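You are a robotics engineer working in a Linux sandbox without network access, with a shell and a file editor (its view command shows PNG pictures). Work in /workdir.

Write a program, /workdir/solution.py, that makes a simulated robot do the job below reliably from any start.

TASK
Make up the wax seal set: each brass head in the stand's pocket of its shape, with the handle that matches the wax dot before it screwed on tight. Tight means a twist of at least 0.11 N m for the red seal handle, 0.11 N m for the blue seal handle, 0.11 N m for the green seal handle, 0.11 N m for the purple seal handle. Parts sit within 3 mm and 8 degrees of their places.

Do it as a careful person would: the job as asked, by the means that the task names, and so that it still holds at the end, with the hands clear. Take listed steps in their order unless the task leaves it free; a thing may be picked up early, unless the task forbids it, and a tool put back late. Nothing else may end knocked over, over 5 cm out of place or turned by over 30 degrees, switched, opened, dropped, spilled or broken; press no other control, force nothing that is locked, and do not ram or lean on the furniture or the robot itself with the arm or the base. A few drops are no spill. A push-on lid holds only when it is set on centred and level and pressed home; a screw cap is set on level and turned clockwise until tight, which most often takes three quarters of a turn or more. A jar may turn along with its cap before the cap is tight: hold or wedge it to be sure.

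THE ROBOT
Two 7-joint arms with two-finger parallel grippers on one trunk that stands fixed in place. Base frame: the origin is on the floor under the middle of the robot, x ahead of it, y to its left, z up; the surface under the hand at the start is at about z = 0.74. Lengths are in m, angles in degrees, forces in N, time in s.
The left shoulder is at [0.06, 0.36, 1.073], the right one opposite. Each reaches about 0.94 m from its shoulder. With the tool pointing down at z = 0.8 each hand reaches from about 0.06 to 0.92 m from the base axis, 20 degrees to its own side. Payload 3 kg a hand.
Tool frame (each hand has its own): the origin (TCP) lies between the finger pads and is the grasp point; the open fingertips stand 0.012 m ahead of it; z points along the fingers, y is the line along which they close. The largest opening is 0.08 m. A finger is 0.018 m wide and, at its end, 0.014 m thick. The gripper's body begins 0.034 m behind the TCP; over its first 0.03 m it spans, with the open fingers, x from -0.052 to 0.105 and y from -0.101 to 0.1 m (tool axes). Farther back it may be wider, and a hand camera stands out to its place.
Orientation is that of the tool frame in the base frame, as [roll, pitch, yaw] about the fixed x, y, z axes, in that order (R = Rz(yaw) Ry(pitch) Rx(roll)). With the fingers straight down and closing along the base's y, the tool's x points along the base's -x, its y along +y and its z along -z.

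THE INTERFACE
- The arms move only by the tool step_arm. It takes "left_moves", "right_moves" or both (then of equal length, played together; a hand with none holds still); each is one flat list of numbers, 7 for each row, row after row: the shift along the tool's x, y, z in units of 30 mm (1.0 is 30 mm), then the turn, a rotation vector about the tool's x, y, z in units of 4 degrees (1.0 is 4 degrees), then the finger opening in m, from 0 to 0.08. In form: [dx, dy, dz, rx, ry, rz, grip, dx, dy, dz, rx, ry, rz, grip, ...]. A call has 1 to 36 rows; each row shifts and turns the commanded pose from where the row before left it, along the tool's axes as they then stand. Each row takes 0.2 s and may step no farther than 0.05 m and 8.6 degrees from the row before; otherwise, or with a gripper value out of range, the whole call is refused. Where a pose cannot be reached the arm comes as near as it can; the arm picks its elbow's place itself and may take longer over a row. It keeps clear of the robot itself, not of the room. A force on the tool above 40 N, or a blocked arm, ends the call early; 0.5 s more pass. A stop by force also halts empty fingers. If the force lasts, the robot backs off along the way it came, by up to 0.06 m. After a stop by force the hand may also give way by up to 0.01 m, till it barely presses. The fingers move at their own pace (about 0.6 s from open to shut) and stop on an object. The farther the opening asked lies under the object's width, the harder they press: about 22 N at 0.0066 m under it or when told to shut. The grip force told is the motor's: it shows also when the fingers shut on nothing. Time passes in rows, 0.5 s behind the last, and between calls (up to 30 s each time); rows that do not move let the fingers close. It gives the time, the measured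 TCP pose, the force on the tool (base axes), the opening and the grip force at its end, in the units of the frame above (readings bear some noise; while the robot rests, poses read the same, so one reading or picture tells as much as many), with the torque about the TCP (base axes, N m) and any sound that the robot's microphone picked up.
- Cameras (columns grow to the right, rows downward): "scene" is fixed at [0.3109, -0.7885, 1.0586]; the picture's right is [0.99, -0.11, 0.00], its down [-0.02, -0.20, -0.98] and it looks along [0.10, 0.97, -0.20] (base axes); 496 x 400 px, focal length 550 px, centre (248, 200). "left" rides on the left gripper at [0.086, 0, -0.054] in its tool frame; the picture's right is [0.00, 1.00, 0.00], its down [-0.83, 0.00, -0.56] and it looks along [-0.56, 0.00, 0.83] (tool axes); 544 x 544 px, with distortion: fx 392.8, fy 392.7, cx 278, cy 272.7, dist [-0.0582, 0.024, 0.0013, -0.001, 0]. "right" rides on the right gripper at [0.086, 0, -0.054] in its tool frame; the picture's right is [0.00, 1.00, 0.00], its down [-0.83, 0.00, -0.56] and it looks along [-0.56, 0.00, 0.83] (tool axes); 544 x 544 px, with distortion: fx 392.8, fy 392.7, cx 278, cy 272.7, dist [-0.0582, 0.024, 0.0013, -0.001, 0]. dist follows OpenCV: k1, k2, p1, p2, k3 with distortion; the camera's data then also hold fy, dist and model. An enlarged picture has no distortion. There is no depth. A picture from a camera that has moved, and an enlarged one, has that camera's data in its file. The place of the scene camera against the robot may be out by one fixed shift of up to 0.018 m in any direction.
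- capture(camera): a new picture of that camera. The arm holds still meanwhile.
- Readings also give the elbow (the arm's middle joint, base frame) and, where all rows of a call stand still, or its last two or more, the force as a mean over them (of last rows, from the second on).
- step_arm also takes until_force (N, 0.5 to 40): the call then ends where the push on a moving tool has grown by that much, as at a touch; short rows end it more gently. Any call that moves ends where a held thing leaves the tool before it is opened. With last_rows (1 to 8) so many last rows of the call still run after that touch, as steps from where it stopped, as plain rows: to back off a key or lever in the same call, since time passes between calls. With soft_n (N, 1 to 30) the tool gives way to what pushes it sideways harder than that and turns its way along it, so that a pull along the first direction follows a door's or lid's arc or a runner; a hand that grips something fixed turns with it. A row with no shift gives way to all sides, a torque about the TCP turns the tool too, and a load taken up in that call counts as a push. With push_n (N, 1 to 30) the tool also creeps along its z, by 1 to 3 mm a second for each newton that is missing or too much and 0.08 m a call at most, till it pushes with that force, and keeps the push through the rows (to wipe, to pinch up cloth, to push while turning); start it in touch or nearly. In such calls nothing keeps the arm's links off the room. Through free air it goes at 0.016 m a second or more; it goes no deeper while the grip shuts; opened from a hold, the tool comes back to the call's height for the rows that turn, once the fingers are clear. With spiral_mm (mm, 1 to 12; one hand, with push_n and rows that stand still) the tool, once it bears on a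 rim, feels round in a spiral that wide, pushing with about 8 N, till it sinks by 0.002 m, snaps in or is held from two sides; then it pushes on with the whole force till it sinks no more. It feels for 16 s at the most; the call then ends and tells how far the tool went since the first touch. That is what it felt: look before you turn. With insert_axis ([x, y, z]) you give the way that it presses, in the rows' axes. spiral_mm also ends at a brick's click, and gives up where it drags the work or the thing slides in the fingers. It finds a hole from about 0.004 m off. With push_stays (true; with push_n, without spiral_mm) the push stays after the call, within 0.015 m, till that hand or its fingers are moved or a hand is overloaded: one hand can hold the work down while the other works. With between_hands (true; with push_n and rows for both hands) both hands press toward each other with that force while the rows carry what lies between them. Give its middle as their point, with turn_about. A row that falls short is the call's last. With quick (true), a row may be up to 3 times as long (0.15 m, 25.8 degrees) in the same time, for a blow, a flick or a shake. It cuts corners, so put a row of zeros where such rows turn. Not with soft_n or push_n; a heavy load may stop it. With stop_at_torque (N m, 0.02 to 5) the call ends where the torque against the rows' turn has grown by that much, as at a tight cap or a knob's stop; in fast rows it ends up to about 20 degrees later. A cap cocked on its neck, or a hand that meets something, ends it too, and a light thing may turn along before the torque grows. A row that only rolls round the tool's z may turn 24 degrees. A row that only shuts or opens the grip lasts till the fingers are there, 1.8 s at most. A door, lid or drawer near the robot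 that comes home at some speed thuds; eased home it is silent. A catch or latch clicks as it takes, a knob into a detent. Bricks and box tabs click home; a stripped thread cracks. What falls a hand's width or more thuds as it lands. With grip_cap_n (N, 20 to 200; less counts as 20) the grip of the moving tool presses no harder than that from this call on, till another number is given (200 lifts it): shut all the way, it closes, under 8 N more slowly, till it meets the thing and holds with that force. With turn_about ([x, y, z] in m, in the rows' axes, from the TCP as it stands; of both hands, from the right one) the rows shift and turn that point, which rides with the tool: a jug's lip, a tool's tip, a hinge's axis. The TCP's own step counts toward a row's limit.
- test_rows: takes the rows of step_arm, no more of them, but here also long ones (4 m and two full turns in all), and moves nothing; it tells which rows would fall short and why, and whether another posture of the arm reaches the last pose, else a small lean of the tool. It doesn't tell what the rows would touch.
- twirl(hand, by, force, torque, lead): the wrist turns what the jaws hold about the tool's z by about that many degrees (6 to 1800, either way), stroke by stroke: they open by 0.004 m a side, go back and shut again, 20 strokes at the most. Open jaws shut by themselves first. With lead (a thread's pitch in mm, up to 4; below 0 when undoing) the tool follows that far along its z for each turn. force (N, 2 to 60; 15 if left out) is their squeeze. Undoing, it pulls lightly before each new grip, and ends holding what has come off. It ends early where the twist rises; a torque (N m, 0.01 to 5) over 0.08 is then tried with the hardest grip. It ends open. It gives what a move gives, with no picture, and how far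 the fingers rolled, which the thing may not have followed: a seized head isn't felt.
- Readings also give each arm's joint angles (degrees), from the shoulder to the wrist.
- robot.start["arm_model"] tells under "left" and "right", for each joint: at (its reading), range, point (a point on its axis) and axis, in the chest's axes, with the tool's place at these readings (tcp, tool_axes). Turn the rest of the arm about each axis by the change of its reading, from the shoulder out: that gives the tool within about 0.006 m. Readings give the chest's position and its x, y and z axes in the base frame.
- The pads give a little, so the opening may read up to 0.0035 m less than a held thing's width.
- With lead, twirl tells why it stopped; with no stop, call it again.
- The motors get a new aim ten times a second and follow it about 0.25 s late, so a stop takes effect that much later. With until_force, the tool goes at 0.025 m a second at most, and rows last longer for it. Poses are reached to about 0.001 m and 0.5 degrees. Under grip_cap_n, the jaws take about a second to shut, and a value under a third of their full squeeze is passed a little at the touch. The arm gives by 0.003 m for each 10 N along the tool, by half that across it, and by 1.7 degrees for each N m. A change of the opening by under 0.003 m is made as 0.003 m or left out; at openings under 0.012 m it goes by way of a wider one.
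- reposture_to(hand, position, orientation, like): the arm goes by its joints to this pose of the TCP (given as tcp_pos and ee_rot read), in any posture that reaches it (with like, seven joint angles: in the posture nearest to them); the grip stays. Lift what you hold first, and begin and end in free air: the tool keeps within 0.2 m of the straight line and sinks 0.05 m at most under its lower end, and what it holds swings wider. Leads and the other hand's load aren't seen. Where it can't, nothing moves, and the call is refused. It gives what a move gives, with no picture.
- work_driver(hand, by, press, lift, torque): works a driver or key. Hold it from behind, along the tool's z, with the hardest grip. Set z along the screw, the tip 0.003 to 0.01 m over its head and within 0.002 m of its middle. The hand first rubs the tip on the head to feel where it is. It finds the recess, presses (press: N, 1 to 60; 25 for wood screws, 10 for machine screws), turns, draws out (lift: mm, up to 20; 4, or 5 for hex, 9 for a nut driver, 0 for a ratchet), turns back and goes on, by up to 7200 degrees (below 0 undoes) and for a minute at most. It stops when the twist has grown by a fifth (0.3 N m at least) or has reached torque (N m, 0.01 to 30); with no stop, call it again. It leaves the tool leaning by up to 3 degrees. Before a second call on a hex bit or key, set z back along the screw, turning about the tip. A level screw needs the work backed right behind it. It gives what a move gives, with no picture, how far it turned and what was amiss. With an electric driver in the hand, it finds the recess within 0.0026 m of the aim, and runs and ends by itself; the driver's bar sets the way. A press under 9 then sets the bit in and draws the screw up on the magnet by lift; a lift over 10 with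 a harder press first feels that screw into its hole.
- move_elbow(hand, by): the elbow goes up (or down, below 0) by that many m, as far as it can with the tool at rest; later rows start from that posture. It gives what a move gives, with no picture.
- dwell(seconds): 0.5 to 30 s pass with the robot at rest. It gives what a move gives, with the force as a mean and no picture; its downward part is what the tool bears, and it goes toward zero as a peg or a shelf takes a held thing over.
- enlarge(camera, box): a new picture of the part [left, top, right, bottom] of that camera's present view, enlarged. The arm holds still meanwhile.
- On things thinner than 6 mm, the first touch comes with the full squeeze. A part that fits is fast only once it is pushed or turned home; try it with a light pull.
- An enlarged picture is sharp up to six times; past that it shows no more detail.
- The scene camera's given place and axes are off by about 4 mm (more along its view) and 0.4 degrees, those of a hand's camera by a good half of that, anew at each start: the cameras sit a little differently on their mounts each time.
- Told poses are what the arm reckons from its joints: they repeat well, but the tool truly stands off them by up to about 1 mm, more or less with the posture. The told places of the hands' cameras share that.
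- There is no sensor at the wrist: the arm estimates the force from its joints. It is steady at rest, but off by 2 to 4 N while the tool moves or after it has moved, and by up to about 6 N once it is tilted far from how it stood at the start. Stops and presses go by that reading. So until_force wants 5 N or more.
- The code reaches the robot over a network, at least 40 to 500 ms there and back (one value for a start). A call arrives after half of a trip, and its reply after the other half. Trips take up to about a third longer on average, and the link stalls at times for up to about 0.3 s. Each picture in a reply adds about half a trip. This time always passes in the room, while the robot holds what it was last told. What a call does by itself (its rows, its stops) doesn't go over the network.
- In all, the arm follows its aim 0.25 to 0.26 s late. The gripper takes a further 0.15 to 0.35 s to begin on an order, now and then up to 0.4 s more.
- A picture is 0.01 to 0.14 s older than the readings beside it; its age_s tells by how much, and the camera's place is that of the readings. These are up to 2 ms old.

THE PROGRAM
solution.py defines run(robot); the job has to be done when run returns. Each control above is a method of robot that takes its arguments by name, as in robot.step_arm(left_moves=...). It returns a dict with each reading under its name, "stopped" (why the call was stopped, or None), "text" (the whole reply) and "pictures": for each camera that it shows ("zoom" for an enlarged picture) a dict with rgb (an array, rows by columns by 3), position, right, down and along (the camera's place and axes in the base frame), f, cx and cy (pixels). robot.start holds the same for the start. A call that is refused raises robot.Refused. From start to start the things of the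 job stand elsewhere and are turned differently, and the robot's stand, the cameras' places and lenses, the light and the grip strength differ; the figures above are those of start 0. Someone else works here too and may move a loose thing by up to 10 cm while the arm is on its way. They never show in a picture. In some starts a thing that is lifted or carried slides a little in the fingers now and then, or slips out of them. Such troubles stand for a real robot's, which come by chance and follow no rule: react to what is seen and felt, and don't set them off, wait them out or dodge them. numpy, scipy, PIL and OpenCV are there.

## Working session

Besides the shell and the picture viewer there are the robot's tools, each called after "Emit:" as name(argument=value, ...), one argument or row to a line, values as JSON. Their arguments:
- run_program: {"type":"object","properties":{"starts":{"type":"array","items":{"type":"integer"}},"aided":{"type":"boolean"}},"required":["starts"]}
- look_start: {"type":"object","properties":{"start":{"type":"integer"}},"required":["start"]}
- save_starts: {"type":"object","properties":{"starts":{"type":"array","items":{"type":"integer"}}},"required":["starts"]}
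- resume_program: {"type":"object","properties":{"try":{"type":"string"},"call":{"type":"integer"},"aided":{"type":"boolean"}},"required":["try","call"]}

Start 0 reads:
time_s: 0.0
left_tcp_pos: [0.6134, 0.3085, 1.0034]
left_ee_rot: [180.0, 0.0, -180.0]
left_contact_force: [0.0, 0.0, 0.0]
left_moment: [0.0, 0.0, 0.0]
left_opening: 0.0799
left_grip_force: 0.1
left_joint angles: [5.4, 5.7, -0.1, 122.0, 0.0, 52.4, 5.3]
left_elbow: [0.1729, 0.3488, 1.379]
right_tcp_pos: [0.506, -0.1896, 1.0262]
right_ee_rot: [180.0, 0.0, 180.0]
right_contact_force: [0.0, 0.0, 0.0]
right_moment: [0.0, 0.0, 0.0]
right_opening: 0.0799
right_grip_force: 0.1
right_joint angles: [15.6, -8.9, 5.2, 135.8, 1.0, 53.0, 20.2]
right_elbow: [0.089, -0.3441, 1.3978]
chest position: [0.0001, 0.0001, 1.0729]
chest axes: [[1.0, -0.0002, 0.0], [0.0002, 1.0, 0.0], [0.0, 0.0, 1.0]]
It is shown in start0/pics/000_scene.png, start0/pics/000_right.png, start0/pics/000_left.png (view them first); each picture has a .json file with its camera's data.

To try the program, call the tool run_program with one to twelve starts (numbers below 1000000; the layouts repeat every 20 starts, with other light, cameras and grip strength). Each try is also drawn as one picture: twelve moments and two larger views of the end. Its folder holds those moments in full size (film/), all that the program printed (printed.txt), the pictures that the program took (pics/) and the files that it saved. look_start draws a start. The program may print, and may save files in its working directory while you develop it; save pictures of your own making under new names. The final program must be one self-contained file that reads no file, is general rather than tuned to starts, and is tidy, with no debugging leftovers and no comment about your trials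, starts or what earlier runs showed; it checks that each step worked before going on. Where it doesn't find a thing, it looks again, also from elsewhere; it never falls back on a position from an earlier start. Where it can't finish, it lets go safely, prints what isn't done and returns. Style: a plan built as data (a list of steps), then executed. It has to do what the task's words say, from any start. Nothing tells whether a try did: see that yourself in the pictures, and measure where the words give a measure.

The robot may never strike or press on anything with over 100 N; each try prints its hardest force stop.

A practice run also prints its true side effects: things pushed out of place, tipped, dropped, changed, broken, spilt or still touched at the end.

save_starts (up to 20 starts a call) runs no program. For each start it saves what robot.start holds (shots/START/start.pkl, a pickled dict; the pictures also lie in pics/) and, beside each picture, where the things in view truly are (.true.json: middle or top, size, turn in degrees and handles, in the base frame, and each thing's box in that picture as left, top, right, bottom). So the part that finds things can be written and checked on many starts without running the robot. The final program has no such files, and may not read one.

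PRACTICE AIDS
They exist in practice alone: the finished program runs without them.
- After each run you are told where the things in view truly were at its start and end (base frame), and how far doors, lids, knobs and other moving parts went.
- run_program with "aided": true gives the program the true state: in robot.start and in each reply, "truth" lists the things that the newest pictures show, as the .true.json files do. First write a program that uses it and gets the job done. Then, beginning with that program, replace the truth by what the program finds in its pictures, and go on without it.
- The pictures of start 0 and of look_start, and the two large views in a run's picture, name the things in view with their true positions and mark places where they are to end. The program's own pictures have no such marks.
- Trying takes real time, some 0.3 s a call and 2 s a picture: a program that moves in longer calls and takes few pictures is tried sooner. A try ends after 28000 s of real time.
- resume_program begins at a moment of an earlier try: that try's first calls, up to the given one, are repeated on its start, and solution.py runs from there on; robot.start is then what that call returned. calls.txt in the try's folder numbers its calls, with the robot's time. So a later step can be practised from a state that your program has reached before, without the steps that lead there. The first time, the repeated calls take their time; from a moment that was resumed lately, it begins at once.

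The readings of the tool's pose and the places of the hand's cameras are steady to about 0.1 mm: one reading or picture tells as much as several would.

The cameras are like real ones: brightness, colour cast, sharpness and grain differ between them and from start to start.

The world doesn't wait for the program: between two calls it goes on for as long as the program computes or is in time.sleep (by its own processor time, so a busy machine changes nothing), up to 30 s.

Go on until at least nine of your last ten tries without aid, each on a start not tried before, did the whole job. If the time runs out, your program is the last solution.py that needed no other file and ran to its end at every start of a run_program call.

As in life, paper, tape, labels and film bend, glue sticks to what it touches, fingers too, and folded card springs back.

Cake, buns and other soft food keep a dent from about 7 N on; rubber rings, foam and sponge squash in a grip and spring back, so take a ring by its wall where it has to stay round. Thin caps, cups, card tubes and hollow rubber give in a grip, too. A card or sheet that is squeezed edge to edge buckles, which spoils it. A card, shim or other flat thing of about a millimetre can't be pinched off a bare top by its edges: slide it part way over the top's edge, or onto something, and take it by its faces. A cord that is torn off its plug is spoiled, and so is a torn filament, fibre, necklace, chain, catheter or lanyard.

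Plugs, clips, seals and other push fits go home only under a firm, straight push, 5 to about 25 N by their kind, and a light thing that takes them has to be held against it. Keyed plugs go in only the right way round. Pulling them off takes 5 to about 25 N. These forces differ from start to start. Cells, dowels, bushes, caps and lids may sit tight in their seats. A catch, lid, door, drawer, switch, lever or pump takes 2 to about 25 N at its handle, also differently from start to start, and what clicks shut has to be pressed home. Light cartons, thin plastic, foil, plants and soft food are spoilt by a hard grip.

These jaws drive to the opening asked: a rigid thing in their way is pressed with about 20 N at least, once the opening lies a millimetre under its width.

```bash
cd /workdir; ls -laR . | head -50; for f in start0/pics/*.json; do echo $f; cat $f; echo; done; nproc; free -g; python3 -c "import cv2,scipy,numpy;print(cv2.__version__,scipy.__version__,numpy.__version__)"; pip list 2>/dev/null
```

```text
.:
total 16
drwxr-xr-x  4 agent agent 4096 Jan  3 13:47 .
drwxr-xr-x 22 root  root  4096 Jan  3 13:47 ..
drwxr-xr-x  2 agent agent 4096 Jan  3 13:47 pics
drwxr-xr-x  3 agent agent 4096 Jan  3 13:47 start0

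./pics:
total 8
drwxr-xr-x 2 agent agent 4096 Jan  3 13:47 .
drwxr-xr-x 4 agent agent 4096 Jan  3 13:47 ..

./start0:
total 12
drwxr-xr-x 3 agent agent 4096 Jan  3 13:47 .
drwxr-xr-x 4 agent agent 4096 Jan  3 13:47 ..
drwxr-xr-x 2 agent agent 4096 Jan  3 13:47 pics

./start0/pics:
total 1056
drwxr-xr-x 2 agent agent   4096 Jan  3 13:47 .
drwxr-xr-x 3 agent agent   4096 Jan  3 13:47 ..
-rw-r--r-- 1 agent agent    271 Jan  1  1970 000_left.json
-rw-r--r-- 1 agent agent 296354 Jan  1  1970 000_left.png
-rw-r--r-- 1 agent agent    273 Jan  1  1970 000_right.json
-rw-r--r-- 1 agent agent 447867 Jan  1  1970 000_right.png
-rw-r--r-- 1 agent agent    199 Jan  1  1970 000_scene.json
-rw-r--r-- 1 agent agent 309398 Jan  1  1970 000_scene.png
start0/pics/000_left.json
{"position": [0.5276, 0.3093, 1.0568], "right": [0.0002, 1.0, -0.0005], "down": [0.8264, 0.0001, 0.563], "along": [0.563, -0.0004, -0.8264], "f": 392.8, "cx": 278.0, "cy": 272.7, "fy": 392.7, "dist": [-0.0582, 0.024, 0.0013, -0.001, 0], "model": "radial", "age_s": 0.047}
start0/pics/000_right.json
{"position": [0.42, -0.1887, 1.0798], "right": [0.0006, 1.0, -0.0001], "down": [0.8265, -0.0005, 0.5631], "along": [0.5631, -0.0004, -0.8265], "f": 392.8, "cx": 278.0, "cy": 272.7, "fy": 392.7, "dist": [-0.0582, 0.024, 0.0013, -0.001, 0], "model": "radial", "age_s": 0.023}
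start0/pics/000_scene.json
{"position": [0.3109, -0.7885, 1.0586], "right": [0.9944, -0.1053, 0.0], "down": [-0.0215, -0.2031, -0.9789], "along": [0.1031, 0.9735, -0.2042], "f": 549.5, "cx": 248.0, "cy": 200.0, "age_s": 0.022}
2
               total        used        free      shared  buff/cache   available
Mem:               3           0           3           0           0           3
Swap:              0           0           0
4.12.0 1.16.1 2.3.5
```

View /workdir/start0/pics/000_scene.png

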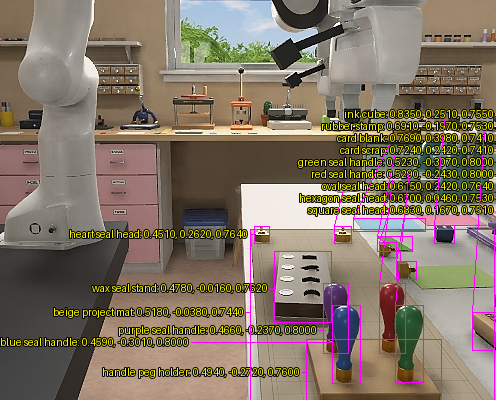

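View /workdir/start0/pics/000_right.png

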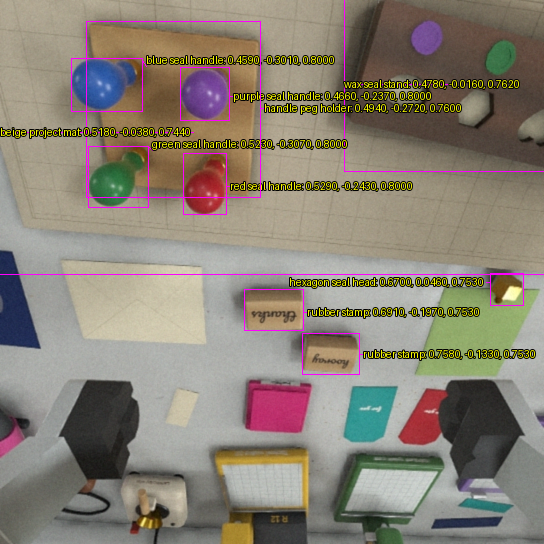

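View /workdir/start0/pics/000_left.png

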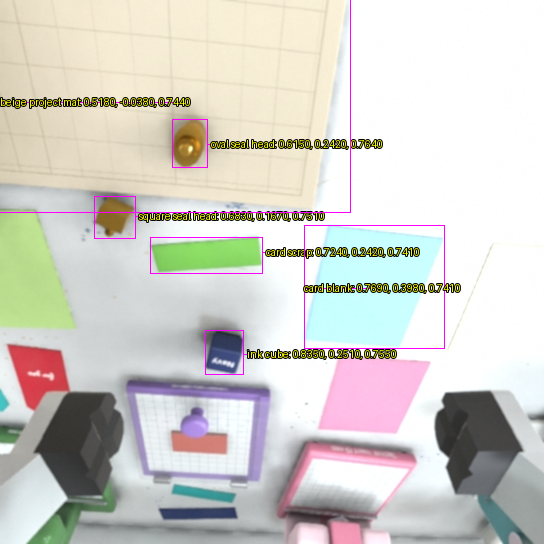

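Emit:
save_starts(
  starts=[0,1,2,3,4,5,6,7,8,9,10,11,12,13,14,15,16,17,18,19],
)

```text
shots/0: start.pkl, pics/000_scene.true.json, pics/000_right.true.json, pics/000_left.true.json
shots/1: start.pkl, pics/000_scene.true.json, pics/000_right.true.json, pics/000_left.true.json
shots/2: start.pkl, pics/000_scene.true.json, pics/000_right.true.json, pics/000_left.true.json
shots/3: start.pkl, pics/000_scene.true.json, pics/000_right.true.json, pics/000_left.true.json
shots/4: start.pkl, pics/000_scene.true.json, pics/000_right.true.json, pics/000_left.true.json
shots/5: start.pkl, pics/000_scene.true.json, pics/000_right.true.json, pics/000_left.true.json
shots/6: start.pkl, pics/000_scene.true.json, pics/000_right.true.json, pics/000_left.true.json
shots/7: start.pkl, pics/000_scene.true.json, pics/000_right.true.json, pics/000_left.true.json
shots/8: start.pkl, pics/000_scene.true.json, pics/000_right.true.json, pics/000_left.true.json
shots/9: start.pkl, pics/000_scene.true.json, pics/000_right.true.json, pics/000_left.true.json
shots/10: start.pkl, pics/000_scene.true.json, pics/000_right.true.json, pics/000_left.true.json
shots/11: start.pkl, pics/000_scene.true.json, pics/000_right.true.json, pics/000_left.true.json
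shots/12: start.pkl, pics/000_scene.true.json, pics/000_right.true.json, pics/000_left.true.json
shots/13: start.pkl, pics/000_scene.true.json, pics/000_right.true.json, pics/000_left.true.json
shots/14: start.pkl, pics/000_scene.true.json, pics/000_right.true.json, pics/000_left.true.json
shots/15: start.pkl, pics/000_scene.true.json, pics/000_right.true.json, pics/000_left.true.json
shots/16: start.pkl, pics/000_scene.true.json, pics/000_right.true.json, pics/000_left.true.json
shots/17: start.pkl, pics/000_scene.true.json, pics/000_right.true.json, pics/000_left.true.json
shots/18: start.pkl, pics/000_scene.true.json, pics/000_right.true.json, pics/000_left.true.json
shots/19: start.pkl, pics/000_scene.true.json, pics/000_right.true.json, pics/000_left.true.json
```

```bash
cd /workdir; ls -la shots/0 shots/0/pics; cat shots/0/pics/000_scene.true.json; echo; python3 -c "
import pickle
d=pickle.load(open('shots/0/start.pkl','rb'))
for k,v in d.items():
    if k=='pictures':
        for c,p in v.items(): print(c,{a:(b if a!='rgb' else b.shape) for a,b in p.items()})
    else: print(k,repr(v))
"
```

```text
shots/0:
total 2332
drwxr-xr-x  3 agent agent    4096 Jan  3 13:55 .
drwxr-xr-x 22 agent agent    4096 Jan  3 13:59 ..
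drwxr-xr-x  2 agent agent    4096 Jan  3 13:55 pics
-rw-r--r--  1 agent agent 2375654 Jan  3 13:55 start.pkl

shots/0/pics:
total 1064
drwxr-xr-x 2 agent agent   4096 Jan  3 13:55 .
drwxr-xr-x 3 agent agent   4096 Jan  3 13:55 ..
-rw-r--r-- 1 agent agent    271 Jan  1  1970 000_left.json
-rw-r--r-- 1 agent agent 303099 Jan  1  1970 000_left.png
-rw-r--r-- 1 agent agent   2526 Jan  1  1970 000_left.true.json
-rw-r--r-- 1 agent agent    273 Jan  1  1970 000_right.json
-rw-r--r-- 1 agent agent 458153 Jan  1  1970 000_right.png
-rw-r--r-- 1 agent agent   2636 Jan  1  1970 000_right.true.json
-rw-r--r-- 1 agent agent    199 Jan  1  1970 000_scene.json
-rw-r--r-- 1 agent agent 292619 Jan  1  1970 000_scene.png
-rw-r--r-- 1 agent agent   2790 Jan  1  1970 000_scene.true.json
{"time_s": 0.0, "things": [{"name": "wax seal stand", "centre": [0.478, -0.016, 0.762], "size": [0.235, 0.08, 0.026], "yaw": -102.0, "tilt": 0, "foot_top_z": [0.749, 0.775], "box": [274, 251, 331, 322]}, {"name": "square seal head", "centre": [0.683, 0.167, 0.751], "size": [0.023, 0.023, 0.03], "yaw": 61.0, "tilt": 90, "foot_top_z": [0.74, 0.763], "box": [379, 242, 396, 257]}, {"name": "heart seal head", "centre": [0.451, 0.262, 0.764], "size": [0.031, 0.029, 0.03], "yaw": -81.0, "tilt": 0, "foot_top_z": [0.749, 0.779], "box": [254, 226, 269, 243]}, {"name": "hexagon seal head", "centre": [0.67, 0.046, 0.753], "size": [0.029, 0.025, 0.03], "yaw": 81.0, "tilt": 90, "foot_top_z": [0.734, 0.771], "box": [396, 261, 416, 279]}, {"name": "oval seal head", "centre": [0.615, 0.242, 0.764], "size": [0.033, 0.022, 0.03], "yaw": 159.0, "tilt": 0, "foot_top_z": [0.749, 0.779], "box": [334, 226, 351, 243]}, {"name": "red seal handle", "centre": [0.529, -0.243, 0.8], "size": [0.028, 0.028, 0.079], "yaw": 174.0, "tilt": 0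, "foot_top_z": [0.761, 0.84], "box": [379, 283, 405, 353]}, {"name": "blue seal handle", "centre": [0.459, -0.301, 0.8], "size": [0.028, 0.028, 0.079], "yaw": 174.0, "tilt": 0, "foot_top_z": [0.761, 0.84], "box": [332, 305, 360, 383]}, {"name": "green seal handle", "centre": [0.523, -0.307, 0.8], "size": [0.028, 0.028, 0.079], "yaw": 174.0, "tilt": 0, "foot_top_z": [0.761, 0.84], "box": [395, 305, 423, 382]}, {"name": "purple seal handle", "centre": [0.466, -0.237, 0.8], "size": [0.028, 0.028, 0.079], "yaw": 174.0, "tilt": 0, "foot_top_z": [0.761, 0.84], "box": [323, 283, 348, 353]}, {"name": "handle peg holder", "centre": [0.494, -0.272, 0.76], "size": [0.12, 0.12, 0.022], "yaw": -96.0, "tilt": 0, "foot_top_z": [0.749, 0.77], "box": [306, 339, 441, 400]}, {"name": "card scrap", "centre": [0.724, 0.242, 0.741], "size": [0.03, 0.1, 0.001], "yaw": -176.0, "tilt": 0, "foot_top_z": [0.74, 0.741], "box": [377, 236, 412, 251]}, {"name": "card blank", "centre": [0.769, 0.398, 0.741], "size": [0.108, 0.14, 0.001], "yaw": -97.0, "tilt": 0, "foot_top_z": [0.74, 0.741], "box": [353, 218, 425, 231]}, {"name": "beige project mat", "centre": [0.518, -0.038, 0.744], "size": [0.78, 0.235, 0.009], "yaw": -96.0, "tilt": 0, "foot_top_z": [0.74, 0.749], "box": [250, 229, 494, 400]}, {"name": "rubber stamp", "centre": [0.691, -0.197, 0.753], "size": [0.06, 0.04, 0.027], "yaw": -89.0, "tilt": 0, "foot_top_z": [0.74, 0.767], "box": [472, 312, 496, 350]}, {"name": "ink cube", "centre": [0.835, 0.251, 0.755], "size": [0.034, 0.034, 0.03], "yaw": -106.0, "tilt": 0, "foot_top_z": [0.74, 0.77], "box": [434, 225, 454, 243]}, {"name": "rubber stamp", "centre": [0.758, -0.133, 0.753], "size": [0.06, 0.04, 0.027], "yaw": -95.0, "tilt": 0, "foot_top_z": [0.74, 0.767]}]}
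stopped None
text 'time_s: 0.0\nleft_tcp_pos: [0.6134, 0.3085, 1.0034]\nleft_ee_rot: [180.0, 0.0, -180.0]\nleft_contact_force: [0.0, 0.0, 0.0]\nleft_moment: [0.0, 0.0, 0.0]\nleft_opening: 0.0799\nleft_grip_force: 0.1\nleft_joint angles: [5.4, 5.7, -0.1, 122.0, 0.0, 52.4, 5.3]\nleft_elbow: [0.1729, 0.3488, 1.379]\nright_tcp_pos: [0.506, -0.1896, 1.0262]\nright_ee_rot: [180.0, 0.0, 180.0]\nright_contact_force: [0.0, 0.0, 0.0]\nright_moment: [0.0, 0.0, 0.0]\nright_opening: 0.0799\nright_grip_force: 0.1\nright_joint angles: [15.6, -8.9, 5.2, 135.8, 1.0, 53.0, 20.2]\nright_elbow: [0.089, -0.3441, 1.3978]\nchest position: [0.0001, 0.0001, 1.0729]\nchest axes: [[1.0, -0.0002, 0.0], [0.0002, 1.0, 0.0], [0.0, 0.0, 1.0]]'
time_s 0.0
left_tcp_pos [0.6134, 0.3085, 1.0034]
left_ee_rot [180.0, 0.0, -180.0]
left_contact_force [0.0, 0.0, 0.0]
left_moment [0.0, 0.0, 0.0]
left_opening 0.0799
left_grip_force 0.1
left_joint angles [5.4, 5.7, -0.1, 122.0, 0.0, 52.4, 5.3]
left_elbow [0.1729, 0.3488, 1.379]
right_tcp_pos [0.506, -0.1896, 1.0262]
right_ee_rot [180.0, 0.0, 180.0]
right_contact_force [0.0, 0.0, 0.0]
right_moment [0.0, 0.0, 0.0]
right_opening 0.0799
right_grip_force 0.1
right_joint angles [15.6, -8.9, 5.2, 135.8, 1.0, 53.0, 20.2]
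right_elbow [0.089, -0.3441, 1.3978]
chest position [0.0001, 0.0001, 1.0729]
chest axes [[1.0, -0.0002, 0.0], [0.0002, 1.0, 0.0], [0.0, 0.0, 1.0]]
scene {'position': array([ 0.3109, -0.7885,  1.0586]), 'right': array([ 0.9944, -0.1053,  0.    ]), 'down': array([-0.0215, -0.2031, -0.9789]), 'along': array([ 0.1031,  0.9735, -0.2042]), 'f': 549.5, 'cx': 248.0, 'cy': 200.0, 'age_s': 0.022, 'rgb': (400, 496, 3)}
right {'position': array([ 0.42  , -0.1887,  1.0798]), 'right': array([ 6.e-04,  1.e+00, -1.e-04]), 'down': array([ 8.265e-01, -5.000e-04,  5.631e-01]), 'along': array([ 5.631e-01, -4.000e-04, -8.265e-01]), 'f': 392.8, 'cx': 278.0, 'cy': 272.7, 'fy': 392.7, 'dist': array([-0.0582,  0.024 ,  0.0013, -0.001 ,  0.    ]), 'model': 'radial', 'age_s': 0.023, 'rgb': (544, 544, 3)}
left {'position': array([0.5276, 0.3093, 1.0568]), 'right': array([ 2.e-04,  1.e+00, -5.e-04]), 'down': array([8.264e-01, 1.000e-04, 5.630e-01]), 'along': array([ 5.630e-01, -4.000e-04, -8.264e-01]), 'f': 392.8, 'cx': 278.0, 'cy': 272.7, 'fy': 392.7, 'dist': array([-0.0582,  0.024 ,  0.0013, -0.001 ,  0.    ]), 'model': 'radial', 'age_s': 0.047, 'rgb': (544, 544, 3)}
arm_model {'left': {'at': [5.41, 5.65, -0.1, 121.96, 0.02, 52.39, 5.3], 'range': [[-164.0, 164.0], [-99.0, 99.0], [-164.0, 164.0], [6.0, 174.0], [-164.0, 164.0], [-33.0, 179.0], [-209.0, 119.0]], 'point': [[0.06, 0.36, 0.0], [0.06, 0.36, 0.0], [0.091, 0.3571, 0.3145], [0.1727, 0.3495, 0.3063], [0.5258, 0.3167, 0.1374], [0.5258, 0.3167, 0.1374], [0.6134, 0.3085, 0.0304]], 'axis': [[0.0, 0.0, -1.0], [0.0942, 0.9956, 0.0], [-0.098, 0.0093, -0.9951], [0.0926, 0.9957, 0.0002], [-0.7888, 0.0732, 0.6102], [0.0924, 0.9957, -0.0001], [0.0, 0.0001, 1.0]], 'slides': [False, False, False, False, False, False, False], 'tcp': [0.6134, 0.3085, -0.0696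], 'tool_axes': [[-1.0, 0.0001, 0.0], [0.0001, 1.0, -0.0001], [0.0, -0.0001, -1.0]]}, 'right': {'at': [15.58, -8.89, 5.23, 135.81, 1.02, 53.04, 20.16], 'range': [[-164.0, 164.0], [-99.0, 99.0], [-164.0, 164.0], [6.0, 174.0], [-164.0, 164.0], [-33.0, 179.0], [-209.0, 119.0]], 'point': [[0.06, -0.36, 0.0], [0.06, -0.36, 0.0], [0.013, -0.3731, 0.3122], [0.0892, -0.3441, 0.3249], [0.4233, -0.2199, 0.16], [0.4233, -0.2199, 0.16], [0.5059, -0.1896, 0.053]], 'axis': [[0.0, 0.0, 1.0], [-0.2686, 0.9632, 0.0], [-0.1488, -0.0415, 0.988], [-0.3543, 0.935, -0.0141], [0.7502, 0.2752, -0.6012], [-0.3442, 0.9389, 0.0002], [0.0001, 0.0002, -1.0]], 'slides': [False, False, False, False, False, False, False], 'tcp': [0.5059, -0.1896, -0.047], 'tool_axes': [[-1.0, 0.0005, 0.0], [0.0005, 1.0, 0.0002], [0.0001, 0.0002, -1.0]]}}
```

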